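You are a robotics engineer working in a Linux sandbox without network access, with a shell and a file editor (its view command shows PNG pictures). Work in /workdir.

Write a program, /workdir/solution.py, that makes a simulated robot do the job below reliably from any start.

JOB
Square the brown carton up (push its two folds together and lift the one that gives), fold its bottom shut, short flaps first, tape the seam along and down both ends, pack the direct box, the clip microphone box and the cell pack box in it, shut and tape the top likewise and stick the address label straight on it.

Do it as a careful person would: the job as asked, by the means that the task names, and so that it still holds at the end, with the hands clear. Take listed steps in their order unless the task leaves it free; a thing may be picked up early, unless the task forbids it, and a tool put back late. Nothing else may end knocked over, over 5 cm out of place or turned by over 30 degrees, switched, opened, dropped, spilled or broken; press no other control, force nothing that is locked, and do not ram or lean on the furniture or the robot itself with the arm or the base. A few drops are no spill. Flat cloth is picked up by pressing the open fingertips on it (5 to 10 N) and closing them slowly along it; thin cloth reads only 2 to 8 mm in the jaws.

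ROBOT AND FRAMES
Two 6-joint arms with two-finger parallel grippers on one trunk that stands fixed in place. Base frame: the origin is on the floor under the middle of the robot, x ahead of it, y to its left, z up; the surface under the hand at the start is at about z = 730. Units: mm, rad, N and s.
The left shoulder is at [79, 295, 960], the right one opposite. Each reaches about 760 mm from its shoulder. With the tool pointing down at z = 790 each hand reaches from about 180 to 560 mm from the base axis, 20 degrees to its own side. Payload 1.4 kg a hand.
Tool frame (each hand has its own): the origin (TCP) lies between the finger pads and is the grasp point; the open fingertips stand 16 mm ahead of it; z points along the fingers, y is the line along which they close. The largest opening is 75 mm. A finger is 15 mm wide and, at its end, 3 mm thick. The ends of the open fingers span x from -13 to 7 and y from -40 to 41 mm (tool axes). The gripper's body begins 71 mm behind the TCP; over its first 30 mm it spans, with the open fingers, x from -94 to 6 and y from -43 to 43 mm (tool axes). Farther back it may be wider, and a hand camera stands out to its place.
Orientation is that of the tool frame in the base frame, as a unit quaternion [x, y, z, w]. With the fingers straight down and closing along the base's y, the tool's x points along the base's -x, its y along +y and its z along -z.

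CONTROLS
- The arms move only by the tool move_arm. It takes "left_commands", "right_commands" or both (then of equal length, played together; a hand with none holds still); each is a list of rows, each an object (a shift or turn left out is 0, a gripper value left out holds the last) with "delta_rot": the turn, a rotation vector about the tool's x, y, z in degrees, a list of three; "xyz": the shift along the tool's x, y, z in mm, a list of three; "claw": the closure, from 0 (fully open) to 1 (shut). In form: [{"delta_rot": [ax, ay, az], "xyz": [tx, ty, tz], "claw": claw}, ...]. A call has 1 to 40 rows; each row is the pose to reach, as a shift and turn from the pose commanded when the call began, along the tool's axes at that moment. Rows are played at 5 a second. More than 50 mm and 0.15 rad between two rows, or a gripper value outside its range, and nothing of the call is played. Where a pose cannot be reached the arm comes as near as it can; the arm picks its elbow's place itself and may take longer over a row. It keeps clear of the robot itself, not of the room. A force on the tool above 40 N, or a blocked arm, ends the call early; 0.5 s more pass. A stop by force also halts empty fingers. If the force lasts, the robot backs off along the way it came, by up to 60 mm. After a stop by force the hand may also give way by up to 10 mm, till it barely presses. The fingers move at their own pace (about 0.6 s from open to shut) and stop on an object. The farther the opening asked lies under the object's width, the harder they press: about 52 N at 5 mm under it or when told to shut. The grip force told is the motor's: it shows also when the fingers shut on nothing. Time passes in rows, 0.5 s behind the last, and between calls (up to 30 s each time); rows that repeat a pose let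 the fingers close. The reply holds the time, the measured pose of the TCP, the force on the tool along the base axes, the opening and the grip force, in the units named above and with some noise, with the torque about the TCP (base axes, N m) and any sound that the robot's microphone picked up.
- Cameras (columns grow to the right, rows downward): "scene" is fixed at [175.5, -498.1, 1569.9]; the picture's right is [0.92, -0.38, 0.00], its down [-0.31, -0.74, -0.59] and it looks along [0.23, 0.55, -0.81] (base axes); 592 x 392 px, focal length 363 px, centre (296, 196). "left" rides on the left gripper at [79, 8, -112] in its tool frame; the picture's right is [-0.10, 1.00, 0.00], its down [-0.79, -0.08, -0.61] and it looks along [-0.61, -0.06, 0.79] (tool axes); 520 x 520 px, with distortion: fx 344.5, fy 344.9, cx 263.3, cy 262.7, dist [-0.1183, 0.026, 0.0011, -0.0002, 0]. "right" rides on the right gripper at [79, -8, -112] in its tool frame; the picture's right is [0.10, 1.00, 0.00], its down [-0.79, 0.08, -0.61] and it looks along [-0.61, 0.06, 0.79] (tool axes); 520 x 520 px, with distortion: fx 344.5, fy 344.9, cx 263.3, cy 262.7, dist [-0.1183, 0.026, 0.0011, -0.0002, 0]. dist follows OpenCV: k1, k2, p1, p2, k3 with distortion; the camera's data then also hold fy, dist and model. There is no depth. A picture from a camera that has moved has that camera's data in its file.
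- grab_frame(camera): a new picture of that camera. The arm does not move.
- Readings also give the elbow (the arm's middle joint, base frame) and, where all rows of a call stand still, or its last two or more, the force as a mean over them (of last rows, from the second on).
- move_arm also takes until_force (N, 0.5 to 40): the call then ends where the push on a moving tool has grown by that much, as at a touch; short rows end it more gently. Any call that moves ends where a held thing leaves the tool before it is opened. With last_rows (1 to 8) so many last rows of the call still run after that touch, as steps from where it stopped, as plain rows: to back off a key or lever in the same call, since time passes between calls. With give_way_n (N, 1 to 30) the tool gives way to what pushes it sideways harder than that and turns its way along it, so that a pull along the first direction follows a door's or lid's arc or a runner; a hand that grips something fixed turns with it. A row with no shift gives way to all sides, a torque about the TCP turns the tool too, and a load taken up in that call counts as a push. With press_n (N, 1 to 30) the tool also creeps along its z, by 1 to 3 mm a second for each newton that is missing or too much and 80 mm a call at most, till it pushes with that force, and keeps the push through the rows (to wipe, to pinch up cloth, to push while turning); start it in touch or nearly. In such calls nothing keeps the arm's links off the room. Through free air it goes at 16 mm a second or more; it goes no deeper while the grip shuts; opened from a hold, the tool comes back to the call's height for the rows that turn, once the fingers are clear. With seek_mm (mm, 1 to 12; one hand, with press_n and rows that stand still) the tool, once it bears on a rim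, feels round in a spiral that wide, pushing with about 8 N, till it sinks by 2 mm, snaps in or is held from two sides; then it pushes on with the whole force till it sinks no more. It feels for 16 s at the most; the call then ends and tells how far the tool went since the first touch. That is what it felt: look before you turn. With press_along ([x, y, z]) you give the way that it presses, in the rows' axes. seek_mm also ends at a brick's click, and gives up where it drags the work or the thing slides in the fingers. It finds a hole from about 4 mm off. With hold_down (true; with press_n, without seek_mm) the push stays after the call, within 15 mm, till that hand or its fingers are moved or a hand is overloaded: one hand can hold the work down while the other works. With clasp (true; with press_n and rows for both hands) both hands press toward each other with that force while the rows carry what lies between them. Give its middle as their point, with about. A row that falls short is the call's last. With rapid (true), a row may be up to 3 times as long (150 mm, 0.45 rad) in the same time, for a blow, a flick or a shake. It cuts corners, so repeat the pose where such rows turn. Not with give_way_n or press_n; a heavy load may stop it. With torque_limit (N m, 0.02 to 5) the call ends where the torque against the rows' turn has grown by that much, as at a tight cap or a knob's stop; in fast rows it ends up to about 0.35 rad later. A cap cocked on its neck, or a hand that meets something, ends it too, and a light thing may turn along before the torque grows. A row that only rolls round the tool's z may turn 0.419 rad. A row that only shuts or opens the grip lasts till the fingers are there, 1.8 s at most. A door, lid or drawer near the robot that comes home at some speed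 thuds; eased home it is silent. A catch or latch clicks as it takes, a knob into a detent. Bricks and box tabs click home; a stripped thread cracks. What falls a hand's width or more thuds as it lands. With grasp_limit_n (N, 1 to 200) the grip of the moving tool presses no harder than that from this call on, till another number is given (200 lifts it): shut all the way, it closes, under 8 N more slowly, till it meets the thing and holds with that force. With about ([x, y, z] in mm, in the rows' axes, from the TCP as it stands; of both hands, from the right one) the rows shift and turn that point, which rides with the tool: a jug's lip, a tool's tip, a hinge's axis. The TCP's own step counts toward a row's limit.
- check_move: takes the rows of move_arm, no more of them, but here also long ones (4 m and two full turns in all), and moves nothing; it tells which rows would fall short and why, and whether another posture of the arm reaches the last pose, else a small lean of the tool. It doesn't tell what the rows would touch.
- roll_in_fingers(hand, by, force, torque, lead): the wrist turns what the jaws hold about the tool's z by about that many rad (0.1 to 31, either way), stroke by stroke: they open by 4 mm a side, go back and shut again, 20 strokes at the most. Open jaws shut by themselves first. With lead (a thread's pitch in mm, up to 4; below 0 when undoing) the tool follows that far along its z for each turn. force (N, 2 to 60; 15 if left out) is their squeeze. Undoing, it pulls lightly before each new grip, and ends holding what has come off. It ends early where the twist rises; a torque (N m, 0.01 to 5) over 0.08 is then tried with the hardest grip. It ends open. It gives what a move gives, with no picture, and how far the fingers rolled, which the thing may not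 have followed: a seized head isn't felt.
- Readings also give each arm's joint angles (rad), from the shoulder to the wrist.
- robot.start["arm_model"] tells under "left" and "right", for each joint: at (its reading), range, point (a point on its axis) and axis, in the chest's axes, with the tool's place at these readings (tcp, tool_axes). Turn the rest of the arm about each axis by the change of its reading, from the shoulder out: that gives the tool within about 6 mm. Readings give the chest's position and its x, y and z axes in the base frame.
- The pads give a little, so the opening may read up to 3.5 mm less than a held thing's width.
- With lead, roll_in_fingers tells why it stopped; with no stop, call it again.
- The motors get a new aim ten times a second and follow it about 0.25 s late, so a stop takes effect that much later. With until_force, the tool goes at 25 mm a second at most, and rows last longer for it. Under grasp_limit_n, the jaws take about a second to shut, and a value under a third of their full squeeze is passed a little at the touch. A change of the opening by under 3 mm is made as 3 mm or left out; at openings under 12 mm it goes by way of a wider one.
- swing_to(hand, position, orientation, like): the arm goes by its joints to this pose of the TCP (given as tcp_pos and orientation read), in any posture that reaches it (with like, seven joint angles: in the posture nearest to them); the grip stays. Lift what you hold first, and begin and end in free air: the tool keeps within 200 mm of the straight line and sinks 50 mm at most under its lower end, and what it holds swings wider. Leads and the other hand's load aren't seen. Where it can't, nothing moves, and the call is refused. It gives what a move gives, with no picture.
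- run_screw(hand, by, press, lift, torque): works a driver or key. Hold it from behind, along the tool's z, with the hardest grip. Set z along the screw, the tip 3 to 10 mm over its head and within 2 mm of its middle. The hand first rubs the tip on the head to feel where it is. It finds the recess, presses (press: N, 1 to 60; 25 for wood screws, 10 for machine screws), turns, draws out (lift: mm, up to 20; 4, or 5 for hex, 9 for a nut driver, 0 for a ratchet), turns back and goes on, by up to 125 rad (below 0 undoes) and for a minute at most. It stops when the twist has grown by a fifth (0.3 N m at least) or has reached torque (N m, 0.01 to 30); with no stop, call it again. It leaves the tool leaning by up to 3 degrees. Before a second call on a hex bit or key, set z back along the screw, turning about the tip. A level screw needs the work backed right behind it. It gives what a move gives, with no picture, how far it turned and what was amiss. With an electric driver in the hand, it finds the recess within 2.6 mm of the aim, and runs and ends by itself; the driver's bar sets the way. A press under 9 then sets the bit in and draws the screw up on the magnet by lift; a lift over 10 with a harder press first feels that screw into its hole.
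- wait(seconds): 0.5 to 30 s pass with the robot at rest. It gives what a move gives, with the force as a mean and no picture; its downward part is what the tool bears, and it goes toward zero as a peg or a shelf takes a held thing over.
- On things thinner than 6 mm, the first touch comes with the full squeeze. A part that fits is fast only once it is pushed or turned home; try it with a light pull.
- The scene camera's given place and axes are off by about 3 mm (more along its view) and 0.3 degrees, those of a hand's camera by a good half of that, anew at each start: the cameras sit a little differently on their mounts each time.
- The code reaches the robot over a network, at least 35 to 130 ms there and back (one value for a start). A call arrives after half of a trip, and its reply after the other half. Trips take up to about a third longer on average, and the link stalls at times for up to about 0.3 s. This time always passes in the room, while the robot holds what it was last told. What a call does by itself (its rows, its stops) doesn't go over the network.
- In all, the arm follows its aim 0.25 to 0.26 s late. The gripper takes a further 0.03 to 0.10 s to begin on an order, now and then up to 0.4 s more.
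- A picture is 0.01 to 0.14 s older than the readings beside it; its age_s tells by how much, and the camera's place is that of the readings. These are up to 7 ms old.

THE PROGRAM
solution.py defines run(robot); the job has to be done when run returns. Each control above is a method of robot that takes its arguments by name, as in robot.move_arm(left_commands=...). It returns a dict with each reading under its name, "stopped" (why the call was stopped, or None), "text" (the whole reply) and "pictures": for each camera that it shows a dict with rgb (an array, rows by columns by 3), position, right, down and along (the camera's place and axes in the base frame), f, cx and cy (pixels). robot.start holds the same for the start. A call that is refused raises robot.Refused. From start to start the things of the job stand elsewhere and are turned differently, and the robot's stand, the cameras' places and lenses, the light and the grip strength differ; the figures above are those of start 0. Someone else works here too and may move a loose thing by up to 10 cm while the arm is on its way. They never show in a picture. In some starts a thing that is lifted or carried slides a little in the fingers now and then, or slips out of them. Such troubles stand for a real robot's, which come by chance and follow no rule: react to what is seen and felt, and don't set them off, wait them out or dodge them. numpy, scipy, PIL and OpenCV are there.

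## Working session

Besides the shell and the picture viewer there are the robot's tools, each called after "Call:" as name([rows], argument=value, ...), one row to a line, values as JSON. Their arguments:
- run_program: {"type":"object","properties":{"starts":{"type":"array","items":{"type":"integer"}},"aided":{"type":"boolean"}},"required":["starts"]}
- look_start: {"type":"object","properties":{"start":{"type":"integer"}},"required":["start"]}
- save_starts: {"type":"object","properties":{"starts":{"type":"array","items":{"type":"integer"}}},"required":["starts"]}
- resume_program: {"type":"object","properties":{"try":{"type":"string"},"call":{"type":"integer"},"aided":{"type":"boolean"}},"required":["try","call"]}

Start 0 reads:
t: 0.0
left_tcp_pos: [327.6, 221.8, 990.6]
left_orientation: [0.002, 1.0, 0.001, 0.002]
left_contact_force: [-0.3, 1.1, 0.4]
left_wrist_torque: [0.02, -0.03, 0.0]
left_width: 75.1
left_gripper_force: 0.1
left_joint angles: [0.246, 0.185, 0.0, 1.581, 1.374, 1.574, 0.244]
left_elbow: [126.0, 282.8, 1220.1]
right_tcp_pos: [268.2, -51.4, 985.6]
right_orientation: [-0.002, 1.0, -0.002, 0.0]
right_contact_force: [0.1, 0.2, 0.3]
right_wrist_torque: [0.02, -0.01, -0.03]
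right_width: 75.1
right_gripper_force: 0.1
right_joint angles: [0.78, 0.321, 0.0, 1.429, 1.395, 1.574, 0.777]
right_elbow: [133.0, -227.2, 1211.1]
chest position: [0.1, 0.1, 960.0]
chest axes: [[1.0, -0.0004, 0.0], [0.0004, 1.0, 0.0], [0.0, 0.0, 1.0]]
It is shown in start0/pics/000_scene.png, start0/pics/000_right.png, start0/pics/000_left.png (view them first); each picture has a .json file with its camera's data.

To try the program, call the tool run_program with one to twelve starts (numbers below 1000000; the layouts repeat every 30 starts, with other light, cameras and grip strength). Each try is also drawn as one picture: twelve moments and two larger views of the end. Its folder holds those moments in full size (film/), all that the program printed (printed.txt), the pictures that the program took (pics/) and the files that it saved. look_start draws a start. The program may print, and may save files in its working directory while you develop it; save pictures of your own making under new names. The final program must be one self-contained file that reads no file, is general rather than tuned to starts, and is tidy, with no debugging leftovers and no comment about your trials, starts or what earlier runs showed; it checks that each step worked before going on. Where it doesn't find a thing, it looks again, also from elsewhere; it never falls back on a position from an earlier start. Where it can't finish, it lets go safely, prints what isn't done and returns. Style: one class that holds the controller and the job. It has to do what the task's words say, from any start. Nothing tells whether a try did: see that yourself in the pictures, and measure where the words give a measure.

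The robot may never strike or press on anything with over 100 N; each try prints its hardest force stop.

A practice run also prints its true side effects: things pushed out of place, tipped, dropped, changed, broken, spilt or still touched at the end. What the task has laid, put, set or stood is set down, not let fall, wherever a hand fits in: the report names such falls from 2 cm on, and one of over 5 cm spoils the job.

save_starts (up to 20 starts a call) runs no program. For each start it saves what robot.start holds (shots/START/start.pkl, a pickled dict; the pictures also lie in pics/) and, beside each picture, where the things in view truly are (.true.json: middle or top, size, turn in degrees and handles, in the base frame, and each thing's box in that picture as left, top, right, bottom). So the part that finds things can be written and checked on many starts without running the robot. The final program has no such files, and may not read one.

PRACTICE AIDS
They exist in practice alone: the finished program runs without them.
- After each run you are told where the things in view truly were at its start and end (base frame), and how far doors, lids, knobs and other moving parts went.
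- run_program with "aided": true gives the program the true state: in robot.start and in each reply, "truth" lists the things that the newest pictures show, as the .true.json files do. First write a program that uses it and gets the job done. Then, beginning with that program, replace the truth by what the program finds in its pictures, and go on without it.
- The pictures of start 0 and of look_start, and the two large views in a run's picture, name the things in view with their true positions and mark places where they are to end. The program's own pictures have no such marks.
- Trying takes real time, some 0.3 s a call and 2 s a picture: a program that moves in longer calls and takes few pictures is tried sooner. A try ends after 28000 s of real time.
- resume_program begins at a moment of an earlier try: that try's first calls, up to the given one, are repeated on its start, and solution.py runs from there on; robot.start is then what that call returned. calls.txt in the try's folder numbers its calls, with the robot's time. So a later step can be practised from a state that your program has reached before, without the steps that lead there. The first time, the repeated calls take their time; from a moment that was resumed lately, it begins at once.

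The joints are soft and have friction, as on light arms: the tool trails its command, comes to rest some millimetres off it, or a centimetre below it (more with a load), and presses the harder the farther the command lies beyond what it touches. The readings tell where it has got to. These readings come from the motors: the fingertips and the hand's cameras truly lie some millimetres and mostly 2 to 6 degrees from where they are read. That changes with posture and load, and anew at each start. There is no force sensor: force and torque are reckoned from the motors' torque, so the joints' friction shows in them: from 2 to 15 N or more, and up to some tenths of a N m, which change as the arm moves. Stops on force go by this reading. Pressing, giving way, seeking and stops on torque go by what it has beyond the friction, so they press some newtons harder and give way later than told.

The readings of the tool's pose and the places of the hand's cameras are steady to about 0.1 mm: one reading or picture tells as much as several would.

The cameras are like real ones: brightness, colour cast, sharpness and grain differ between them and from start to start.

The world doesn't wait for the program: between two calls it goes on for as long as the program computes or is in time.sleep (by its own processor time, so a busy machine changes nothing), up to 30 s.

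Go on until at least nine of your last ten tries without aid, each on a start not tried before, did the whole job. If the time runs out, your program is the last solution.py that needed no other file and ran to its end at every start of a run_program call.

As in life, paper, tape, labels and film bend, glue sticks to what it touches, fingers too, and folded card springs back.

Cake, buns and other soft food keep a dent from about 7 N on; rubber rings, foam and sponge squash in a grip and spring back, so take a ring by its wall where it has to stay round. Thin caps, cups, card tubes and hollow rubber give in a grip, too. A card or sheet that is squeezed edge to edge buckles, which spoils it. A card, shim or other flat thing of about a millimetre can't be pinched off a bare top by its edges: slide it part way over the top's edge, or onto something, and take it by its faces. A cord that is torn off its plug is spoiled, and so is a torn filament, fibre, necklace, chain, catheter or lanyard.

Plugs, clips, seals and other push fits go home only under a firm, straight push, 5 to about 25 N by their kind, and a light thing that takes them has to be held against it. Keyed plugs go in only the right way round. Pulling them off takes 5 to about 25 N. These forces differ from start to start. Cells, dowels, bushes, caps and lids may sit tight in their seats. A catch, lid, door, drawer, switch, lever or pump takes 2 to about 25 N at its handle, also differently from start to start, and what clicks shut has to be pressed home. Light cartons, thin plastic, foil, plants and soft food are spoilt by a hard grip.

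```bash
cd /workdir; ls -laR . | head -50; cat start0/pics/*.json; nproc; free -g; python3 -c "import sys, numpy, scipy, cv2, PIL; print(sys.version, numpy.__version__, scipy.__version__, cv2.__version__, PIL.__version__)"; pip list 2>/dev/null
```

```text
.:
total 16
drwxr-xr-x  4 agent agent 4096 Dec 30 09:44 .
drwxr-xr-x 22 root  root  4096 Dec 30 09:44 ..
drwxr-xr-x  2 agent agent 4096 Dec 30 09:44 pics
drwxr-xr-x  3 agent agent 4096 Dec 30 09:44 start0

./pics:
total 8
drwxr-xr-x 2 agent agent 4096 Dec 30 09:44 .
drwxr-xr-x 4 agent agent 4096 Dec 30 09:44 ..

./start0:
total 12
drwxr-xr-x 3 agent agent 4096 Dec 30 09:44 .
drwxr-xr-x 4 agent agent 4096 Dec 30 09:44 ..
drwxr-xr-x 2 agent agent 4096 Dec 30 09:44 pics

./start0/pics:
total 1052
drwxr-xr-x 2 agent agent   4096 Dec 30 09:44 .
drwxr-xr-x 3 agent agent   4096 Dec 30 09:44 ..
-rw-r--r-- 1 agent agent    272 Jan  1  1970 000_left.json
-rw-r--r-- 1 agent agent 367290 Jan  1  1970 000_left.png
-rw-r--r-- 1 agent agent    275 Jan  1  1970 000_right.json
-rw-r--r-- 1 agent agent 357630 Jan  1  1970 000_right.png
-rw-r--r-- 1 agent agent    196 Jan  1  1970 000_scene.json
-rw-r--r-- 1 agent agent 323702 Jan  1  1970 000_scene.png
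{"position": [248.3, 229.8, 1103.1], "right": [0.0987, 0.9951, 0.0023], "down": [0.784, -0.0792, 0.6157], "along": [0.6128, -0.059, -0.788], "f": 344.5, "cx": 263.3, "cy": 262.7, "fy": 344.9, "dist": [-0.1183, 0.026, 0.0011, -0.0002, 0], "model": "radial", "age_s": 0.054}{"position": [189.5, -57.3, 1097.9], "right": [-0.1022, 0.9947, -0.0045], "down": [0.7859, 0.0835, 0.6128], "along": [0.6099, 0.0592, -0.7902], "f": 344.5, "cx": 263.3, "cy": 262.7, "fy": 344.9, "dist": [-0.1183, 0.026, 0.0011, -0.0002, 0], "model": "radial", "age_s": 0.056}{"position": [175.5, -498.1, 1569.9], "right": [0.924, -0.3825, 0.0], "down": [-0.3082, -0.7444, -0.5924], "along": [0.2266, 0.5473, -0.8057], "f": 363.1, "cx": 296.0, "cy": 196.0, "age_s": 0.086}2
               total        used        free      shared  buff/cache   available
Mem:               3           0           3           0           0           3
Swap:              0           0           0
3.13.15 (main, Aug  5 2026, 12:25:43) [GCC 15.3.0] 2.3.5 1.16.1 4.12.0 12.3.0
```

View /workdir/start0/pics/000_scene.png

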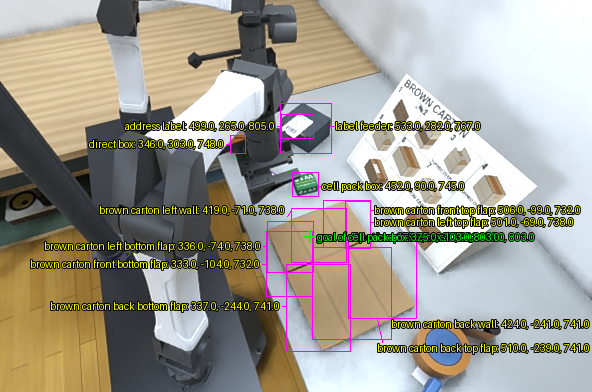

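View /workdir/start0/pics/000_right.png

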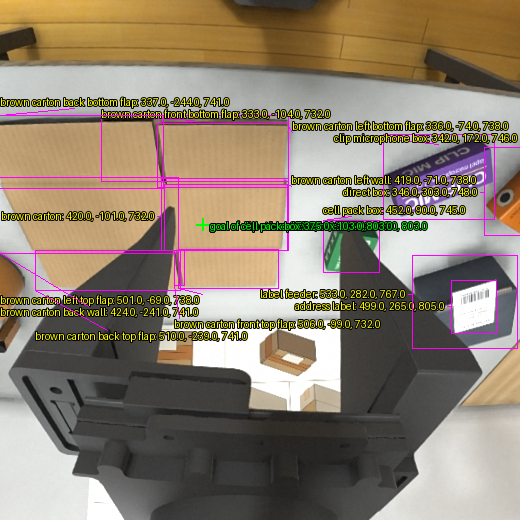

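View /workdir/start0/pics/000_left.png

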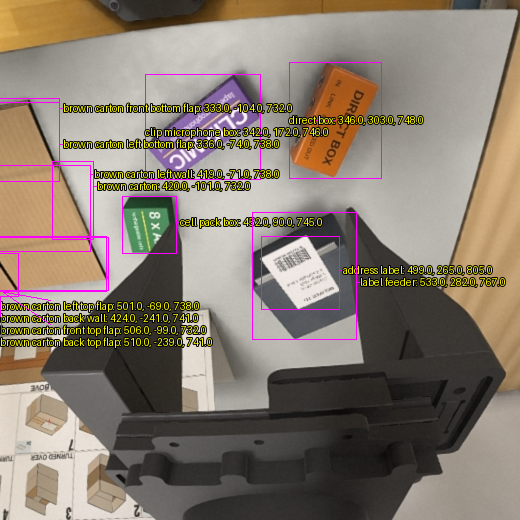

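Call:
save_starts(starts=[0,1,2,3,4,5,6,7,8,9,10,11,12,13,14,15,16,17,18,19])

```text
shots/0: start.pkl, pics/000_scene.true.json, pics/000_right.true.json, pics/000_left.true.json
shots/1: start.pkl, pics/000_scene.true.json, pics/000_right.true.json, pics/000_left.true.json
shots/2: start.pkl, pics/000_scene.true.json, pics/000_right.true.json, pics/000_left.true.json
shots/3: start.pkl, pics/000_scene.true.json, pics/000_right.true.json, pics/000_left.true.json
shots/4: start.pkl, pics/000_scene.true.json, pics/000_right.true.json, pics/000_left.true.json
shots/5: start.pkl, pics/000_scene.true.json, pics/000_right.true.json, pics/000_left.true.json
shots/6: start.pkl, pics/000_scene.true.json, pics/000_right.true.json, pics/000_left.true.json
shots/7: start.pkl, pics/000_scene.true.json, pics/000_right.true.json, pics/000_left.true.json
shots/8: start.pkl, pics/000_scene.true.json, pics/000_right.true.json, pics/000_left.true.json
shots/9: start.pkl, pics/000_scene.true.json, pics/000_right.true.json, pics/000_left.true.json
shots/10: start.pkl, pics/000_scene.true.json, pics/000_right.true.json, pics/000_left.true.json
shots/11: start.pkl, pics/000_scene.true.json, pics/000_right.true.json, pics/000_left.true.json
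shots/12: start.pkl, pics/000_scene.true.json, pics/000_right.true.json, pics/000_left.true.json
shots/13: start.pkl, pics/000_scene.true.json, pics/000_right.true.json, pics/000_left.true.json
shots/14: start.pkl, pics/000_scene.true.json, pics/000_right.true.json, pics/000_left.true.json
shots/15: start.pkl, pics/000_scene.true.json, pics/000_right.true.json, pics/000_left.true.json
shots/16: start.pkl, pics/000_scene.true.json, pics/000_right.true.json, pics/000_left.true.json
shots/17: start.pkl, pics/000_scene.true.json, pics/000_right.true.json, pics/000_left.true.json
shots/18: start.pkl, pics/000_scene.true.json, pics/000_right.true.json, pics/000_left.true.json
shots/19: start.pkl, pics/000_scene.true.json, pics/000_right.true.json, pics/000_left.true.json
```

Call:
look_start(start=1)

```text
t: 0.0
left_tcp_pos: [293.8, 160.3, 982.6]
left_orientation: [0.002, 1.0, 0.0, 0.002]
left_contact_force: [0.3, 0.3, 0.3]
left_wrist_torque: [0.01, 0.0, 0.0]
left_width: 75.0
left_gripper_force: 0.0
left_joint angles: [0.468, 0.143, 0.0, 1.66, 1.335, 1.573, 0.463]
left_elbow: [112.1, 274.0, 1221.0]
right_tcp_pos: [365.5, -149.6, 945.7]
right_orientation: [-0.001, 1.0, 0.002, 0.001]
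right_contact_force: [0.0, -0.3, -0.6]
right_wrist_torque: [0.03, -0.03, -0.02]
right_width: 75.0
right_gripper_force: 0.0
right_joint angles: [0.407, 0.422, 0.0, 1.447, 1.269, 1.567, 0.403]
right_elbow: [178.0, -249.0, 1201.1]
chest position: [0.1, -0.2, 960.0]
chest axes: [[1.0, -0.0004, 0.0], [0.0004, 1.0, 0.0], [0.0, 0.0, 1.0]]
pictures: runs/002_start1/pics/000_scene.png, runs/002_start1/pics/000_right.png, runs/002_start1/pics/000_left.png
```

```bash
cd /workdir; ls shots/0 shots/0/pics; cat shots/0/pics/000_scene.true.json; echo; cat shots/0/pics/000_right.true.json; echo; cat shots/0/pics/000_left.true.json; python3 -c "
import pickle,pprint
d=pickle.load(open('shots/0/start.pkl','rb'))
for k,v in d.items():
    if k=='pictures':
        for c,p in v.items(): print(c,{a:(b if a!='rgb' else b.shape) for a,b in p.items()})
    else: print(k); pprint.pprint(v,width=200)
"
```

```text
shots/0:
pics
start.pkl

shots/0/pics:
000_left.json
000_left.png
000_left.true.json
000_right.json
000_right.png
000_right.true.json
000_scene.json
000_scene.png
000_scene.true.json
{"time_s": 0.0, "things": [{"name": "brown carton", "centre": [420.0, -101.0, 732.0], "size": [200.0, 101.0, 4.0], "yaw": -88.0, "tilt": 0, "foot_top_z": [730.0, 733.0]}, {"name": "direct box", "centre": [346.0, 303.0, 748.0], "size": [100.0, 50.0, 36.0], "yaw": -24.0, "tilt": 0, "foot_top_z": [730.0, 766.0], "box": [230, 135, 245, 153]}, {"name": "brown carton inside", "top": [375.0, -103.0, 803.0], "size": [188.0, 128.0], "yaw": -88.0}, {"name": "clip microphone box", "centre": [342.0, 172.0, 746.0], "size": [110.0, 44.0, 32.0], "yaw": -60.0, "tilt": 0, "foot_top_z": [730.0, 762.0]}, {"name": "cell pack box", "centre": [452.0, 90.0, 745.0], "size": [62.0, 52.0, 30.0], "yaw": -5.0, "tilt": 0, "foot_top_z":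 [730.0, 760.0], "box": [292, 172, 318, 196]}, {"name": "address label", "centre": [499.0, 265.0, 805.0], "size": [56.0, 90.0, 0.0], "yaw": -63.0, "tilt": 0, "foot_top_z": [804.0, 806.0], "box": [281, 114, 313, 138]}, {"name": "brown carton left bottom flap", "centre": [336.0, -74.0, 738.0], "handles": [[310.0, -97.0, 739.0]], "moves": "turns", "axis": [0.03, -1.0, 0.03], "pivot": [372.0, -73.0, 738.0], "now": 0.0, "shut_open": [90.0, 0.0], "box": [267, 221, 313, 272]}, {"name": "brown carton front bottom flap", "centre": [333.0, -104.0, 732.0], "handles": [[305.0, -72.0, 732.0]], "moves": "turns", "axis": [-0.03, 1.0, 0.0], "pivot": [369.0, -103.0, 732.0], "now": 0.0, "shut_open": [90.0, 0.0], "box": [266, 231, 312, 296]}, {"name": "brown carton left wall", "centre": [419.0, -71.0, 738.0], "moves": "turns", "axis": [-1.0, -0.03, 0.0], "pivot": [421.0, -141.0, 739.0], "now": 2.0, "shut_open": [90.0, 0.0], "box": [291, 208, 346, 262]}, {"name": "label feeder", "centre": [533.0, 282.0, 767.0], "size": [120.0, 118.0, 75.0], "yaw": -63.0, "tilt": 0, "foot_top_z": [730.0, 805.0], "box": [280, 103, 331, 153]}, {"name": "brown carton back bottom flap", "centre": [337.0, -244.0, 741.0], "handles": [[311.0, -277.0, 741.0]], "moves": "turns", "axis": [0.03, -1.0, 0.0], "pivot": [373.0, -243.0, 741.0], "now": 0.0, "shut_open": [90.0, 0.0], "box": [286, 264, 350, 351]}, {"name": "brown carton left top flap", "centre": [501.0, -69.0, 738.0], "handles": [[528.0, -68.0, 738.0]], "moves": "turns", "axis": [-0.03, 1.0, -0.03], "pivot": [465.0, -70.0, 738.0], "now": 0.0, "shut_open": [90.0, 0.0], "box": [323, 200, 370, 247]}, {"name": "brown carton back wall", "centre": [424.0, -241.0, 741.0], "moves": "turns", "axis": [-1.0, -0.03, 0.0], "pivot": [427.0, -341.0, 739.0], "now": 178.0, "shut_open":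 [90.0, 0.0], "box": [312, 247, 391, 339]}, {"name": "brown carton front top flap", "centre": [506.0, -99.0, 732.0], "handles": [[533.0, -98.0, 732.0]], "moves": "turns", "axis": [0.03, -1.0, 0.0], "pivot": [470.0, -100.0, 732.0], "now": 0.0, "shut_open": [90.0, 0.0], "box": [345, 201, 370, 248]}, {"name": "brown carton back top flap", "centre": [510.0, -239.0, 741.0], "handles": [[537.0, -238.0, 741.0]], "moves": "turns", "axis": [-0.03, 1.0, 0.0], "pivot": [474.0, -240.0, 741.0], "now": 0.0, "shut_open": [90.0, 0.0], "box": [348, 239, 416, 318]}]}
{"time_s": 0.0, "things": [{"name": "brown carton", "centre": [420.0, -101.0, 732.0], "size": [200.0, 101.0, 4.0], "yaw": -88.0, "tilt": 0, "foot_top_z": [730.0, 733.0], "box": [161, 178, 288, 250]}, {"name": "direct box", "centre": [346.0, 303.0, 748.0], "size": [100.0, 50.0, 36.0], "yaw": -24.0, "tilt": 0, "foot_top_z": [730.0, 766.0], "box": [484, 147, 542, 235]}, {"name": "brown carton inside", "top": [375.0, -103.0, 803.0], "size": [188.0, 128.0], "yaw": -88.0}, {"name": "clip microphone box", "centre": [342.0, 172.0, 746.0], "size": [110.0, 44.0, 32.0], "yaw": -60.0, "tilt": 0, "foot_top_z": [730.0, 762.0], "box": [383, 134, 494, 219]}, {"name": "cell pack box", "centre": [452.0, 90.0, 745.0], "size": [62.0, 52.0, 30.0], "yaw": -5.0, "tilt": 0, "foot_top_z": [730.0, 760.0], "box": [323, 220, 379, 272]}, {"name": "address label", "centre": [499.0, 265.0, 805.0], "size": [56.0, 90.0, 0.0], "yaw": -63.0, "tilt": 0, "foot_top_z": [804.0, 806.0], "box": [451, 280, 496, 333]}, {"name": "brown carton left bottom flap", "centre": [336.0, -74.0, 738.0], "handles": [[310.0, -97.0, 739.0]], "moves": "turns", "axis": [0.03, -1.0, 0.03], "pivot": [372.0, -73.0, 738.0], "now": 0.0, "shut_open": [90.0, 0.0], "box": [157, 123, 288, 187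]}, {"name": "brown carton front bottom flap", "centre": [333.0, -104.0, 732.0], "handles": [[305.0, -72.0, 732.0]], "moves": "turns", "axis": [-0.03, 1.0, 0.0], "pivot": [369.0, -103.0, 732.0], "now": 0.0, "shut_open": [90.0, 0.0], "box": [101, 115, 288, 181]}, {"name": "brown carton left wall", "centre": [419.0, -71.0, 738.0], "moves": "turns", "axis": [-1.0, -0.03, 0.0], "pivot": [421.0, -141.0, 739.0], "now": 2.0, "shut_open": [90.0, 0.0], "box": [164, 184, 287, 250]}, {"name": "label feeder", "centre": [533.0, 282.0, 767.0], "size": [120.0, 118.0, 75.0], "yaw": -63.0, "tilt": 0, "foot_top_z": [730.0, 805.0], "box": [412, 255, 517, 348]}, {"name": "brown carton back bottom flap", "centre": [337.0, -244.0, 741.0], "handles": [[311.0, -277.0, 741.0]], "moves": "turns", "axis": [0.03, -1.0, 0.0], "pivot": [373.0, -243.0, 741.0], "now": 0.0, "shut_open": [90.0, 0.0], "box": [-15, 115, 163, 188]}, {"name": "brown carton left top flap", "centre": [501.0, -69.0, 738.0], "handles": [[528.0, -68.0, 738.0]], "moves": "turns", "axis": [-0.03, 1.0, -0.03], "pivot": [465.0, -70.0, 738.0], "now": 0.0, "shut_open": [90.0, 0.0], "box": [178, 249, 278, 288]}, {"name": "brown carton back wall", "centre": [424.0, -241.0, 741.0], "moves": "turns", "axis": [-1.0, -0.03, 0.0], "pivot": [427.0, -341.0, 739.0], "now": 178.0, "shut_open": [90.0, 0.0], "box": [-1, 177, 178, 253]}, {"name": "brown carton front top flap", "centre": [506.0, -99.0, 732.0], "handles": [[533.0, -98.0, 732.0]], "moves": "turns", "axis": [0.03, -1.0, 0.0], "pivot": [470.0, -100.0, 732.0], "now": 0.0, "shut_open": [90.0, 0.0], "box": [174, 250, 184, 285]}, {"name": "brown carton back top flap", "centre": [510.0, -239.0, 741.0], "handles": [[537.0, -238.0, 741.0]], "moves": "turns", "axis": [-0.03, 1.0, 0.0], "pivot":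 [474.0, -240.0, 741.0], "now": 0.0, "shut_open": [90.0, 0.0], "box": [35, 250, 180, 290]}]}
{"time_s": 0.0, "things": [{"name": "brown carton", "centre": [420.0, -101.0, 732.0], "size": [200.0, 101.0, 4.0], "yaw": -88.0, "tilt": 0, "foot_top_z": [730.0, 733.0], "box": [52, 161, 93, 239]}, {"name": "direct box", "centre": [346.0, 303.0, 748.0], "size": [100.0, 50.0, 36.0], "yaw": -24.0, "tilt": 0, "foot_top_z": [730.0, 766.0], "box": [289, 62, 381, 178]}, {"name": "brown carton inside", "top": [375.0, -103.0, 803.0], "size": [188.0, 128.0], "yaw": -88.0}, {"name": "clip microphone box", "centre": [342.0, 172.0, 746.0], "size": [110.0, 44.0, 32.0], "yaw": -60.0, "tilt": 0, "foot_top_z": [730.0, 762.0], "box": [145, 74, 260, 179]}, {"name": "cell pack box", "centre": [452.0, 90.0, 745.0], "size": [62.0, 52.0, 30.0], "yaw": -5.0, "tilt": 0, "foot_top_z": [730.0, 760.0], "box": [122, 196, 176, 253]}, {"name": "address label", "centre": [499.0, 265.0, 805.0], "size": [56.0, 90.0, 0.0], "yaw": -63.0, "tilt": 0, "foot_top_z": [804.0, 806.0], "box": [261, 236, 339, 309]}, {"name": "brown carton left bottom flap", "centre": [336.0, -74.0, 738.0], "handles": [[310.0, -97.0, 739.0]], "moves": "turns", "axis": [0.03, -1.0, 0.03], "pivot": [372.0, -73.0, 738.0], "now": 0.0, "shut_open": [90.0, 0.0], "box": [-15, 102, 59, 181]}, {"name": "brown carton front bottom flap", "centre": [333.0, -104.0, 732.0], "handles": [[305.0, -72.0, 732.0]], "moves": "turns", "axis": [-0.03, 1.0, 0.0], "pivot": [369.0, -103.0, 732.0], "now": 0.0, "shut_open": [90.0, 0.0], "box": [-14, 98, 59, 165]}, {"name": "brown carton left wall", "centre": [419.0, -71.0, 738.0], "moves": "turns", "axis": [-1.0, -0.03, 0.0], "pivot": [421.0, -141.0, 739.0], "now": 2.0, "shut_open": [90.0, 0.0], "box": [-16, 165, 90,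 251]}, {"name": "label feeder", "centre": [533.0, 282.0, 767.0], "size": [120.0, 118.0, 75.0], "yaw": -63.0, "tilt": 0, "foot_top_z": [730.0, 805.0], "box": [252, 212, 356, 339]}, {"name": "brown carton back bottom flap", "centre": [337.0, -244.0, 741.0], "handles": [[311.0, -277.0, 741.0]], "moves": "turns", "axis": [0.03, -1.0, 0.0], "pivot": [373.0, -243.0, 741.0], "now": 0.0, "shut_open": [90.0, 0.0]}, {"name": "brown carton left top flap", "centre": [501.0, -69.0, 738.0], "handles": [[528.0, -68.0, 738.0]], "moves": "turns", "axis": [-0.03, 1.0, -0.03], "pivot": [465.0, -70.0, 738.0], "now": 0.0, "shut_open": [90.0, 0.0], "box": [-6, 236, 106, 291]}, {"name": "brown carton back wall", "centre": [424.0, -241.0, 741.0], "moves": "turns", "axis": [-1.0, -0.03, 0.0], "pivot": [427.0, -341.0, 739.0], "now": 178.0, "shut_open": [90.0, 0.0], "box": [-16, 240, -6, 254]}, {"name": "brown carton front top flap", "centre": [506.0, -99.0, 732.0], "handles": [[533.0, -98.0, 732.0]], "moves": "turns", "axis": [0.03, -1.0, 0.0], "pivot": [470.0, -100.0, 732.0], "now": 0.0, "shut_open": [90.0, 0.0], "box": [-7, 237, 108, 290]}, {"name": "brown carton back top flap", "centre": [510.0, -239.0, 741.0], "handles": [[537.0, -238.0, 741.0]], "moves": "turns", "axis": [-0.03, 1.0, 0.0], "pivot": [474.0, -240.0, 741.0], "now": 0.0, "shut_open": [90.0, 0.0], "box": [-16, 253, 18, 296]}]}stopped
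None
text
('t: 0.0\n'
 'left_tcp_pos: [327.6, 221.8, 990.6]\n'
 'left_orientation: [0.002, 1.0, 0.001, 0.002]\n'
 'left_contact_force: [-0.3, 1.1, 0.4]\n'
 'left_wrist_torque: [0.02, -0.03, 0.0]\n'
 'left_width: 75.1\n'
 'left_gripper_force: 0.1\n'
 'left_joint angles: [0.246, 0.185, 0.0, 1.581, 1.374, 1.574, 0.244]\n'
 'left_elbow: [126.0, 282.8, 1220.1]\n'
 'right_tcp_pos: [268.2, -51.4, 985.6]\n'
 'right_orientation: [-0.002, 1.0, -0.002, 0.0]\n'
 'right_contact_force: [0.1, 0.2, 0.3]\n'
 'right_wrist_torque: [0.02, -0.01, -0.03]\n'
 'right_width: 75.1\n'
 'right_gripper_force: 0.1\n'
 'right_joint angles: [0.78, 0.321, 0.0, 1.429, 1.395, 1.574, 0.777]\n'
 'right_elbow: [133.0, -227.2, 1211.1]\n'
 'chest position: [0.1, 0.1, 960.0]\n'
 'chest axes: [[1.0, -0.0004, 0.0], [0.0004, 1.0, 0.0], [0.0, 0.0, 1.0]]')
t
0.0
left_tcp_pos
[327.6, 221.8, 990.6]
left_orientation
[0.002, 1.0, 0.001, 0.002]
left_contact_force
[-0.3, 1.1, 0.4]
left_wrist_torque
[0.02, -0.03, 0.0]
left_width
75.1
left_gripper_force
0.1
left_joint angles
[0.246, 0.185, 0.0, 1.581, 1.374, 1.574, 0.244]
left_elbow
[126.0, 282.8, 1220.1]
right_tcp_pos
[268.2, -51.4, 985.6]
right_orientation
[-0.002, 1.0, -0.002, 0.0]
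right_contact_force
[0.1, 0.2, 0.3]
right_wrist_torque
[0.02, -0.01, -0.03]
right_width
75.1
right_gripper_force
0.1
right_joint angles
[0.78, 0.321, 0.0, 1.429, 1.395, 1.574, 0.777]
right_elbow
[133.0, -227.2, 1211.1]
chest position
[0.1, 0.1, 960.0]
chest axes
[[1.0, -0.0004, 0.0], [0.0004, 1.0, 0.0], [0.0, 0.0, 1.0]]
scene {'position': array([ 175.5, -498.1, 1569.9]), 'right': array([ 0.924 , -0.3825,  0.    ]), 'down': array([-0.3082, -0.7444, -0.5924]), 'along': array([ 0.2266,  0.5473, -0.8057]), 'f': 363.1, 'cx': 296.0, 'cy': 196.0, 'age_s': 0.086, 'rgb': (392, 592, 3)}
right {'position': array([ 189.5,  -57.3, 1097.9]), 'right': array([-0.1022,  0.9947, -0.0045]), 'down': array([0.7859, 0.0835, 0.6128]), 'along': array([ 0.6099,  0.0592, -0.7902]), 'f': 344.5, 'cx': 263.3, 'cy': 262.7, 'fy': 344.9, 'dist': array([-0.1183,  0.026 ,  0.0011, -0.0002,  0.    ]), 'model': 'radial', 'age_s': 0.056, 'rgb': (520, 520, 3)}
left {'position': array([ 248.3,  229.8, 1103.1]), 'right': array([0.0987, 0.9951, 0.0023]), 'down': array([ 0.784 , -0.0792,  0.6157]), 'along': array([ 0.6128, -0.059 , -0.788 ]), 'f': 344.5, 'cx': 263.3, 'cy': 262.7, 'fy': 344.9, 'dist': array([-0.1183,  0.026 ,  0.0011, -0.0002,  0.    ]), 'model': 'radial', 'age_s': 0.054, 'rgb': (520, 520, 3)}
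arm_model
{'left': {'at': [0.24696, 0.18431, 0.0, 1.58074, 1.37375, 1.57359, 0.24435],
          'axis': [[0.0, 0.0, -1.0], [0.2444, 0.9697, 0.0], [0.0, 0.0, 0.0], [0.2444, 0.9697, 0.0], [0.2444, 0.9697, 0.0], [0.9697, -0.2444, 0.0027], [-0.0033, -0.002, 1.0]],
          'point': [[60.0, 300.0, -40.9], [79.4, 295.1, 0.0], [79.4, 295.1, 0.0], [126.3, 283.3, 259.5], [370.6, 221.7, 271.1], [409.1, 212.0, 197.2], [370.9, 221.7, 161.8]],
          'range': [[-2.58309, 3.01942], [-1.53589, 2.05949], [0.0, 0.0], [0.03491, 3.05433], [-1.53589, 1.53589], [0.03491, 3.10669], [-2.05949, 2.05949]],
          'slides': [False, False, False, False, False, False, False],
          'tcp': [327.4, 222.1, 30.7],
          'tool_axes': [[-1.0, 0.0025, -0.0033], [0.0025, 1.0, 0.002], [0.0033, 0.002, -1.0]]},
 'right': {'at': [0.78016, 0.32044, 0.0, 1.42942, 1.39434, 1.57359, 0.77667],
           'axis': [[0.0, 0.0, 1.0], [-0.7034, 0.7108, 0.0], [0.0, 0.0, 0.0], [-0.7034, 0.7108, 0.0], [-0.7034, 0.7108, 0.0], [-0.7108, -0.7034, 0.0027], [0.0, -0.0039, -1.0]],
           'point': [[60.0, -300.0, -40.9], [74.2, -285.9, 0.0], [74.2, -285.9, 0.0], [133.3, -227.4, 250.6], [312.3, -50.3, 265.9], [340.2, -22.7, 191.8], [312.2, -50.6, 156.6]],
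           'range': [[-2.58309, 3.01942], [-1.53589, 2.05949], [0.0, 0.0], [0.03491, 3.05433], [-1.53589, 1.53589], [0.03491, 3.10669], [-2.05949, 2.05949]],
           'slides': [False, False, False, False, False, False, False],
           'tcp': [268.2, -51.3, 25.6],
           'tool_axes': [[-1.0, -0.0034, 0.0], [-0.0034, 1.0, -0.0039], [0.0, -0.0039, -1.0]]}}
```

View /workdir/runs/002_start1/pics/000_scene.png

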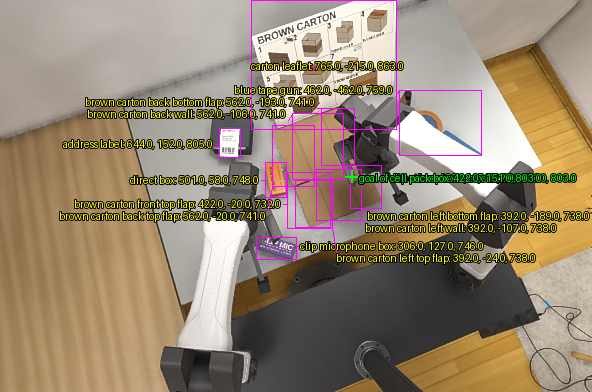

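Call:
save_starts(starts=[20,21,22,23,24,25,26,27,28,29,30,31,32,33,34,35,36,37,38,39])

```text
shots/20: start.pkl, pics/000_scene.true.json, pics/000_right.true.json, pics/000_left.true.json
shots/21: start.pkl, pics/000_scene.true.json, pics/000_right.true.json, pics/000_left.true.json
shots/22: start.pkl, pics/000_scene.true.json, pics/000_right.true.json, pics/000_left.true.json
shots/23: start.pkl, pics/000_scene.true.json, pics/000_right.true.json, pics/000_left.true.json
shots/24: start.pkl, pics/000_scene.true.json, pics/000_right.true.json, pics/000_left.true.json
shots/25: start.pkl, pics/000_scene.true.json, pics/000_right.true.json, pics/000_left.true.json
shots/26: start.pkl, pics/000_scene.true.json, pics/000_right.true.json, pics/000_left.true.json
shots/27: start.pkl, pics/000_scene.true.json, pics/000_right.true.json, pics/000_left.true.json
shots/28: start.pkl, pics/000_scene.true.json, pics/000_right.true.json, pics/000_left.true.json
shots/29: start.pkl, pics/000_scene.true.json, pics/000_right.true.json, pics/000_left.true.json
shots/30: start.pkl, pics/000_scene.true.json, pics/000_right.true.json, pics/000_left.true.json
shots/31: start.pkl, pics/000_scene.true.json, pics/000_right.true.json, pics/000_left.true.json
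shots/32: start.pkl, pics/000_scene.true.json, pics/000_right.true.json, pics/000_left.true.json
shots/33: start.pkl, pics/000_scene.true.json, pics/000_right.true.json, pics/000_left.true.json
shots/34: start.pkl, pics/000_scene.true.json, pics/000_right.true.json, pics/000_left.true.json
shots/35: start.pkl, pics/000_scene.true.json, pics/000_right.true.json, pics/000_left.true.json
shots/36: start.pkl, pics/000_scene.true.json, pics/000_right.true.json, pics/000_left.true.json
shots/37: start.pkl, pics/000_scene.true.json, pics/000_right.true.json, pics/000_left.true.json
shots/38: start.pkl, pics/000_scene.true.json, pics/000_right.true.json, pics/000_left.true.json
shots/39: start.pkl, pics/000_scene.true.json, pics/000_right.true.json, pics/000_left.true.json
```

```bash
cd /workdir; mkdir -p dev view; cat > dev/summ.py <<'E'
import json,pickle,glob,os,numpy as np
for s in range(40):
    if not os.path.exists(f'shots/{s}'): continue
    T={}
    for c in ['scene','left','right']:
        for t in json.load(open(f'shots/{s}/pics/000_{c}.true.json'))['things']:
            T[t['name']]=t
    d=pickle.load(open(f'shots/{s}/start.pkl','rb'))
    sc=d['pictures']['scene']
    print('==',s,'cam',sc['position'],sc['f'],sc['rgb'].shape,'L',d['left_tcp_pos'],'R',d['right_tcp_pos'],'chest',d['chest position'])
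    for n,t in T.items():
        if 'flap' in n or 'wall' in n: continue
        print('   ',n,t.get('centre',t.get('top')),t.get('size'),t.get('yaw'),t.get('handles',''))
E
python3 dev/summ.py | head -150
```

```text
== 0 cam [ 175.5 -498.1 1569.9] 363.1 (392, 592, 3) L [327.6, 221.8, 990.6] R [268.2, -51.4, 985.6] chest [0.1, 0.1, 960.0]
    brown carton [420.0, -101.0, 732.0] [200.0, 101.0, 4.0] -88.0 
    direct box [346.0, 303.0, 748.0] [100.0, 50.0, 36.0] -24.0 
    brown carton inside [375.0, -103.0, 803.0] [188.0, 128.0] -88.0 
    clip microphone box [342.0, 172.0, 746.0] [110.0, 44.0, 32.0] -60.0 
    cell pack box [452.0, 90.0, 745.0] [62.0, 52.0, 30.0] -5.0 
    address label [499.0, 265.0, 805.0] [56.0, 90.0, 0.0] -63.0 
    label feeder [533.0, 282.0, 767.0] [120.0, 118.0, 75.0] -63.0 
== 1 cam [ 211.6  105.1 1760.6] 337.1 (392, 592, 3) L [293.8, 160.3, 982.6] R [365.5, -149.6, 945.7] chest [0.1, -0.2, 960.0]
    brown carton [422.0, -107.0, 732.0] [200.0, 101.0, 4.0] 0.0 
    direct box [501.0, 58.0, 748.0] [100.0, 50.0, 36.0] -10.0 
    brown carton inside [422.0, -151.0, 803.0] [188.0, 128.0] 0.0 
    clip microphone box [306.0, 127.0, 746.0] [110.0, 44.0, 32.0] -127.0 
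    cell pack box [489.0, 185.0, 745.0] [62.0, 52.0, 30.0] -161.0 
    address label [644.0, 152.0, 805.0] [56.0, 90.0, 0.0] -113.0 
    blue tape gun [462.0, -462.0, 759.0] [307.0, 125.0, 58.0] 31.0 [[391.0, -525.0, 759.0]]
    carton leaflet [765.0, -215.0, 863.0] [420.0, 193.0, 265.0] -89.0 
== 2 cam [ 133.7   84.  1895. ] 462.4 (392, 592, 3) L [365.0, 467.0, 946.0] R [389.2, -286.7, 945.6] chest [0.1, 0.0, 959.9]
    brown carton [375.0, -211.0, 732.0] [200.0, 101.0, 4.0] 63.0 
    direct box [496.0, 145.0, 748.0] [100.0, 50.0, 36.0] -172.0 
    brown carton inside [414.0, -232.0, 803.0] [188.0, 128.0] 63.0 
    clip microphone box [360.0, 142.0, 746.0] [110.0, 44.0, 32.0] 49.0 
    cell pack box [607.0, -166.0, 745.0] [62.0, 52.0, 30.0] 123.0 
    address label [635.0, 45.0, 805.0] [56.0, 90.0, 0.0] -108.0 
    blue tape gun [485.0, -507.0, 759.0] [307.0, 125.0, 58.0] 11.0 [[397.0, -542.0, 759.0]]
    carton leaflet [783.0, -374.0, 863.0] [420.0, 193.0, 265.0] -95.0 
== 3 cam [ 359.3  215.6 1722.9] 418.2 (392, 592, 3) L [307.2, 132.3, 975.4] R [345.0, -191.7, 945.6] chest [-0.0, 0.1, 959.8]
    direct box [518.0, 104.0, 748.0] [100.0, 50.0, 36.0] -93.0 
    brown carton inside [493.0, -136.0, 803.0] [188.0, 128.0] -90.0 
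    clip microphone box [439.0, 157.0, 746.0] [110.0, 44.0, 32.0] -106.0 
    cell pack box [594.0, 23.0, 745.0] [62.0, 52.0, 30.0] -115.0 
    address label [721.0, 54.0, 805.0] [56.0, 90.0, 0.0] -90.0 
    blue tape gun [562.0, -522.0, 759.0] [307.0, 125.0, 58.0] 10.0 [[473.0, -556.0, 759.0]]
== 4 cam [ 116.2  197.3 1804.1] 446.7 (392, 592, 3) L [283.6, 424.8, 997.2] R [312.9, -240.8, 977.0] chest [-0.0, 0.0, 959.9]
    brown carton [385.0, -168.0, 732.0] [200.0, 101.0, 4.0] -61.0 
    direct box [538.0, 72.0, 748.0] [100.0, 50.0, 36.0] 164.0 
    brown carton inside [346.0, -190.0, 803.0] [188.0, 128.0] -61.0 
    clip microphone box [357.0, 216.0, 746.0] [110.0, 44.0, 32.0] 148.0 
    cell pack box [626.0, -163.0, 745.0] [62.0, 52.0, 30.0] 32.0 
    address label [643.0, 101.0, 805.0] [56.0, 90.0, 0.0] -101.0 
    blue tape gun [513.0, -507.0, 759.0] [307.0, 125.0, 58.0] 8.0 [[422.0, -537.0, 759.0]]
== 5 cam [ 210.1  194.  1804.1] 443.1 (392, 592, 3) L [274.4, 446.0, 982.7] R [347.4, -188.3, 945.4] chest [-0.1, -0.0, 960.0]
    brown carton [457.0, -175.0, 732.0] [200.0, 101.0, 4.0] -96.0 
    direct box [407.0, 251.0, 748.0] [100.0, 50.0, 36.0] -124.0 
    brown carton inside [412.0, -170.0, 803.0] [188.0, 128.0] -96.0 
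    clip microphone box [346.0, 73.0, 746.0] [110.0, 44.0, 32.0] -77.0 
    cell pack box [552.0, 100.0, 745.0] [62.0, 52.0, 30.0] 179.0 
    address label [651.0, 95.0, 805.0] [56.0, 90.0, 0.0] -86.0 
    carton leaflet [775.0, -253.0, 863.0] [420.0, 193.0, 265.0] -93.0 
== 6 cam [ 149.9  -59.3 2081.5] 538.5 (392, 592, 3) L [319.2, 232.2, 945.5] R [328.4, -64.7, 945.7] chest [0.0, 0.0, 960.0]
    brown carton [437.0, -22.0, 732.0] [200.0, 101.0, 4.0] -53.0 
    direct box [404.0, 174.0, 748.0] [100.0, 50.0, 36.0] -96.0 
    brown carton inside [401.0, -49.0, 803.0] [188.0, 128.0] -53.0 
    clip microphone box [318.0, 242.0, 746.0] [110.0, 44.0, 32.0] -81.0 
    cell pack box [501.0, 210.0, 745.0] [62.0, 52.0, 30.0] -101.0 
    address label [605.0, 238.0, 805.0] [56.0, 90.0, 0.0] -76.0 
    label feeder [641.0, 247.0, 767.0] [120.0, 118.0, 75.0] -76.0 
    blue tape gun [440.0, -444.0, 759.0] [307.0, 125.0, 58.0] 10.0 [[352.0, -478.0, 759.0]]
== 7 cam [  64.3   96.4 2099.7] 538.5 (392, 592, 3) L [312.2, 120.3, 945.5] R [357.3, -167.5, 945.7] chest [-0.0, 0.1, 960.1]
    brown carton [386.0, -166.0, 732.0] [200.0, 101.0, 4.0] -87.0 
    direct box [480.0, 199.0, 748.0] [100.0, 50.0, 36.0] -158.0 
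    brown carton inside [342.0, -168.0, 803.0] [188.0, 128.0] -87.0 
    clip microphone box [392.0, 61.0, 746.0] [110.0, 44.0, 32.0] 113.0 
    cell pack box [582.0, -133.0, 745.0] [62.0, 52.0, 30.0] 24.0 
    address label [646.0, 71.0, 805.0] [56.0, 90.0, 0.0] -106.0 
    blue tape gun [517.0, -458.0, 759.0] [307.0, 125.0, 58.0] 5.0 [[425.0, -482.0, 759.0]]
    label feeder [683.0, 60.0, 767.0] [120.0, 118.0, 75.0] -106.0 
== 8 cam [ 173.7  205.7 2070.9] 538.5 (392, 592, 3) L [312.4, 117.0, 945.8] R [361.8, -158.4, 945.6] chest [-0.0, 0.2, 960.1]
    brown carton [488.0, -136.0, 732.0] [200.0, 101.0, 4.0] -90.0 
    direct box [565.0, 63.0, 748.0] [100.0, 50.0, 36.0] -118.0 
    brown carton inside [443.0, -136.0, 803.0] [188.0, 128.0] -90.0 
    clip microphone box [341.0, 125.0, 746.0] [110.0, 44.0, 32.0] -95.0 
    cell pack box [547.0, 190.0, 745.0] [62.0, 52.0, 30.0] 5.0 
    address label [671.0, 54.0, 805.0] [56.0, 90.0, 0.0] -90.0 
    blue tape gun [512.0, -522.0, 759.0] [307.0, 125.0, 58.0] 10.0 [[423.0, -555.0, 759.0]]
    label feeder [709.0, 54.0, 767.0] [120.0, 118.0, 75.0] -90.0 
== 9 cam [  64.5  303.6 2117.5] 538.5 (392, 592, 3) L [318.5, 532.4, 946.3] R [362.9, -155.5, 945.4] chest [0.1, -0.0, 960.0]
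    direct box [541.0, 152.0, 748.0] [100.0, 50.0, 36.0] 86.0 
    brown carton inside [433.0, -74.0, 803.0] [188.0, 128.0] -93.0 
    clip microphone box [397.0, 203.0, 746.0] [110.0, 44.0, 32.0] -22.0 
    cell pack box [650.0, -13.0, 745.0] [62.0, 52.0, 30.0] 153.0 
    address label [699.0, 186.0, 805.0] [56.0, 90.0, 0.0] -102.0 
    blue tape gun [486.0, -404.0, 759.0] [307.0, 125.0, 58.0] 9.0 [[396.0, -437.0, 759.0]]
== 10 cam [ 213.2  189.1 1861.2] 360.5 (392, 592, 3) L [373.1, 454.1, 944.4] R [313.1, -240.0, 1019.6] chest [-0.1, -0.1, 959.9]
    brown carton [427.0, -242.0, 732.0] [200.0, 101.0, 4.0] -19.0 
    direct box [379.0, -25.0, 748.0] [100.0, 50.0, 36.0] 11.0 
    brown carton inside [413.0, -284.0, 803.0] [188.0, 128.0] -19.0 
    clip microphone box [342.0, 203.0, 746.0] [110.0, 44.0, 32.0] -67.0 
    cell pack box [592.0, -77.0, 745.0] [62.0, 52.0, 30.0] -14.0 
    address label [647.0, 62.0, 805.0] [56.0, 90.0, 0.0] -100.0 
== 11 cam [ 128.   185.7 1746.9] 521.1 (392, 592, 3) L [333.4, 213.7, 945.7] R [327.6, -71.0, 945.4] chest [0.2, -0.2, 960.1]
    brown carton [404.0, -100.0, 732.0] [200.0, 101.0, 4.0] -107.0 
    direct box [397.0, 335.0, 748.0] [100.0, 50.0, 36.0] -143.0 
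    brown carton inside [361.0, -87.0, 803.0] [188.0, 128.0] -107.0 
    clip microphone box [402.0, 199.0, 746.0] [110.0, 44.0, 32.0] -168.0 
    cell pack box [548.0, 88.0, 745.0] [62.0, 52.0, 30.0] -44.0 
    address label [661.0, 177.0, 805.0] [56.0, 90.0, 0.0] -79.0 
    label feeder [699.0, 184.0, 767.0] [120.0, 118.0, 75.0] -79.0 
== 12 cam [  17.9  225.9 2191.6] 538.5 (392, 592, 3) L [285.6, 425.8, 996.2] R [328.1, -219.7, 975.1] chest [0.0, 0.0, 959.9]
    brown carton [331.0, -172.0, 732.0] [200.0, 101.0, 4.0] -83.0 
    direct box [403.0, 186.0, 748.0] [100.0, 50.0, 36.0] 135.0 
    brown carton inside [286.0, -177.0, 803.0] [188.0, 128.0] -83.0 
    clip microphone box [284.0, 18.0, 746.0] [110.0, 44.0, 32.0] 63.0 
    cell pack box [593.0, -21.0, 745.0] [62.0, 52.0, 30.0] 50.0 
    address label [514.0, 127.0, 805.0] [56.0, 90.0, 0.0] -106.0 
    blue tape gun [403.0, -539.0, 759.0] [307.0, 125.0, 58.0] -4.0 [[309.0, -550.0, 759.0]]
    carton leaflet [737.0, -307.0, 863.0] [420.0, 193.0, 265.0] -92.0 
== 13 cam [ 357.3  126.8 1768.9] 361.0 (392, 592, 3) L [326.4, 75.3, 945.5] R [327.0, -268.4, 945.4] chest [0.1, 0.0, 960.1]
    brown carton [499.0, -224.0, 732.0] [200.0, 101.0, 4.0] -96.0 
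    direct box [438.0, -60.0, 748.0] [100.0, 50.0, 36.0] -179.0 
    brown carton inside [455.0, -220.0, 803.0] [188.0, 128.0] -96.0 
    clip microphone box [414.0, 84.0, 746.0] [110.0, 44.0, 32.0] 46.0 
    cell pack box [601.0, 45.0, 745.0] [62.0, 52.0, 30.0] -2.0 
    address label [721.0, -46.0, 805.0] [56.0, 90.0, 0.0] -90.0 
== 14 cam [  51.9  104.5 1797. ] 379.2 (392, 592, 3) L [392.8, 272.0, 945.7] R [326.4, -74.7, 945.6] chest [-0.0, -0.0, 959.8]
    brown carton [376.0, -62.0, 732.0] [200.0, 101.0, 4.0] -36.0 
    direct box [387.0, 261.0, 748.0] [100.0, 50.0, 36.0] 39.0 
    brown carton inside [350.0, -98.0, 803.0] [188.0, 128.0] -36.0 
    clip microphone box [261.0, 229.0, 746.0] [110.0, 44.0, 32.0] -52.0 
    cell pack box [443.0, 138.0, 745.0] [62.0, 52.0, 30.0] -87.0 
    address label [562.0, 114.0, 805.0] [56.0, 90.0, 0.0] -75.0 
    label feeder [598.0, 124.0, 767.0] [120.0, 118.0, 75.0] -75.0 
    blue tape gun [408.0, -405.0, 759.0] [307.0, 125.0, 58.0] 0.0 [[315.0, -423.0, 759.0]]
== 15 cam [ 290.5 -312.8 1727. ] 401.0 (392, 592, 3) L [308.2, 127.5, 984.2] R [310.8, -122.4, 991.6] chest [0.0, -0.1, 960.1]
    brown carton [516.0, -152.0, 732.0] [200.0, 101.0, 4.0] -77.0 
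    direct box [584.0, 73.0, 748.0] [100.0, 50.0, 36.0] -145.0 
    brown carton inside [473.0, -162.0, 803.0] [188.0, 128.0] -77.0 
    clip microphone box [397.0, 187.0, 746.0] [110.0, 44.0, 32.0] 59.0 
    cell pack box [550.0, 212.0, 745.0] [62.0, 52.0, 30.0] -114.0 
    address label [696.0, 101.0, 805.0] [56.0, 90.0, 0.0] -87.0 
== 16 cam [  61.8  297.8 2038.8] 538.5 (392, 592, 3) L [305.0, 135.8, 1019.5] R [317.8, -106.4, 945.4] chest [-0.2, -0.0, 959.9]
    brown carton [438.0, -86.0, 732.0] [200.0, 101.0, 4.0] -90.0 
    direct box [439.0, 210.0, 748.0] [100.0, 50.0, 36.0] 133.0 
    brown carton inside [393.0, -86.0, 803.0] [188.0, 128.0] -90.0 
    clip microphone box [405.0, 83.0, 746.0] [110.0, 44.0, 32.0] -1.0 
    cell pack box [526.0, 56.0, 745.0] [62.0, 52.0, 30.0] -176.0 
    address label [621.0, 104.0, 805.0] [56.0, 90.0, 0.0] -90.0 
    blue tape gun [462.0, -472.0, 759.0] [307.0, 125.0, 58.0] 10.0 [[373.0, -505.0, 759.0]]
    label feeder [659.0, 104.0, 767.0] [120.0, 118.0, 75.0] -90.0 
== 17 cam [ 311.7  142.6 1691.5] 453.8 (392, 592, 3) L [326.7, 74.3, 945.7] R [378.9, -240.0, 945.3] chest [0.1, 0.2, 960.1]
    brown carton [397.0, -239.0, 732.0] [200.0, 101.0, 4.0] -6.0 
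    direct box [473.0, 82.0, 748.0] [100.0, 50.0, 36.0] 82.0 
    brown carton inside [392.0, -284.0, 803.0] [188.0, 128.0] -6.0 
    clip microphone box [375.0, 55.0, 746.0] [110.0, 44.0, 32.0] 99.0 
    cell pack box [451.0, -54.0, 745.0] [62.0, 52.0, 30.0] -3.0 
    address label [571.0, 57.0, 805.0] [56.0, 90.0, 0.0] -86.0 
    label feeder [609.0, 60.0, 767.0] [120.0, 118.0, 75.0] -86.0 
    blue tape gun [494.0, -592.0, 759.0] [307.0, 125.0, 58.0] 29.0 [[420.0, -652.0, 759.0]]
== 18 cam [ 188.3 -142.1 1889. ] 450.2 (392, 592, 3) L [291.7, 415.6, 975.6] R [321.6, -229.3, 973.5] chest [-0.0, 0.1, 960.0]
    brown carton [435.0, -209.0, 732.0] [200.0, 101.0, 4.0] -76.0 
```

```bash
cd /workdir; cat > dev/mont.py <<'E'
import pickle,cv2,numpy as np,sys
def mont(ims,cols,scale=1):
    ims=[cv2.resize(i,None,fx=scale,fy=scale,interpolation=cv2.INTER_CUBIC if scale>1 else cv2.INTER_AREA) for i in ims]
    h=max(i.shape[0] for i in ims); w=max(i.shape[1] for i in ims)
    rows=(len(ims)+cols-1)//cols
    o=np.zeros((rows*h,cols*w,3),np.uint8)
    for k,i in enumerate(ims):
        o[k//cols*h:k//cols*h+i.shape[0],k%cols*w:k%cols*w+i.shape[1]]=i
    return o
if __name__=='__main__':
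  for g in range(3):
    ims=[]
    for s in range(g*12,min(40,g*12+12)):
        d=pickle.load(open(f'shots/{s}/start.pkl','rb'))
        im=d['pictures']['scene']['rgb'][:,:,::-1].copy()
        cv2.putText(im,str(s),(5,25),0,0.9,(0,0,255),2)
        ims.append(im)
    cv2.imwrite(f'view/m{g}.png',mont(ims,3))
E
python3 dev/mont.py
```

```text
(no output)
```

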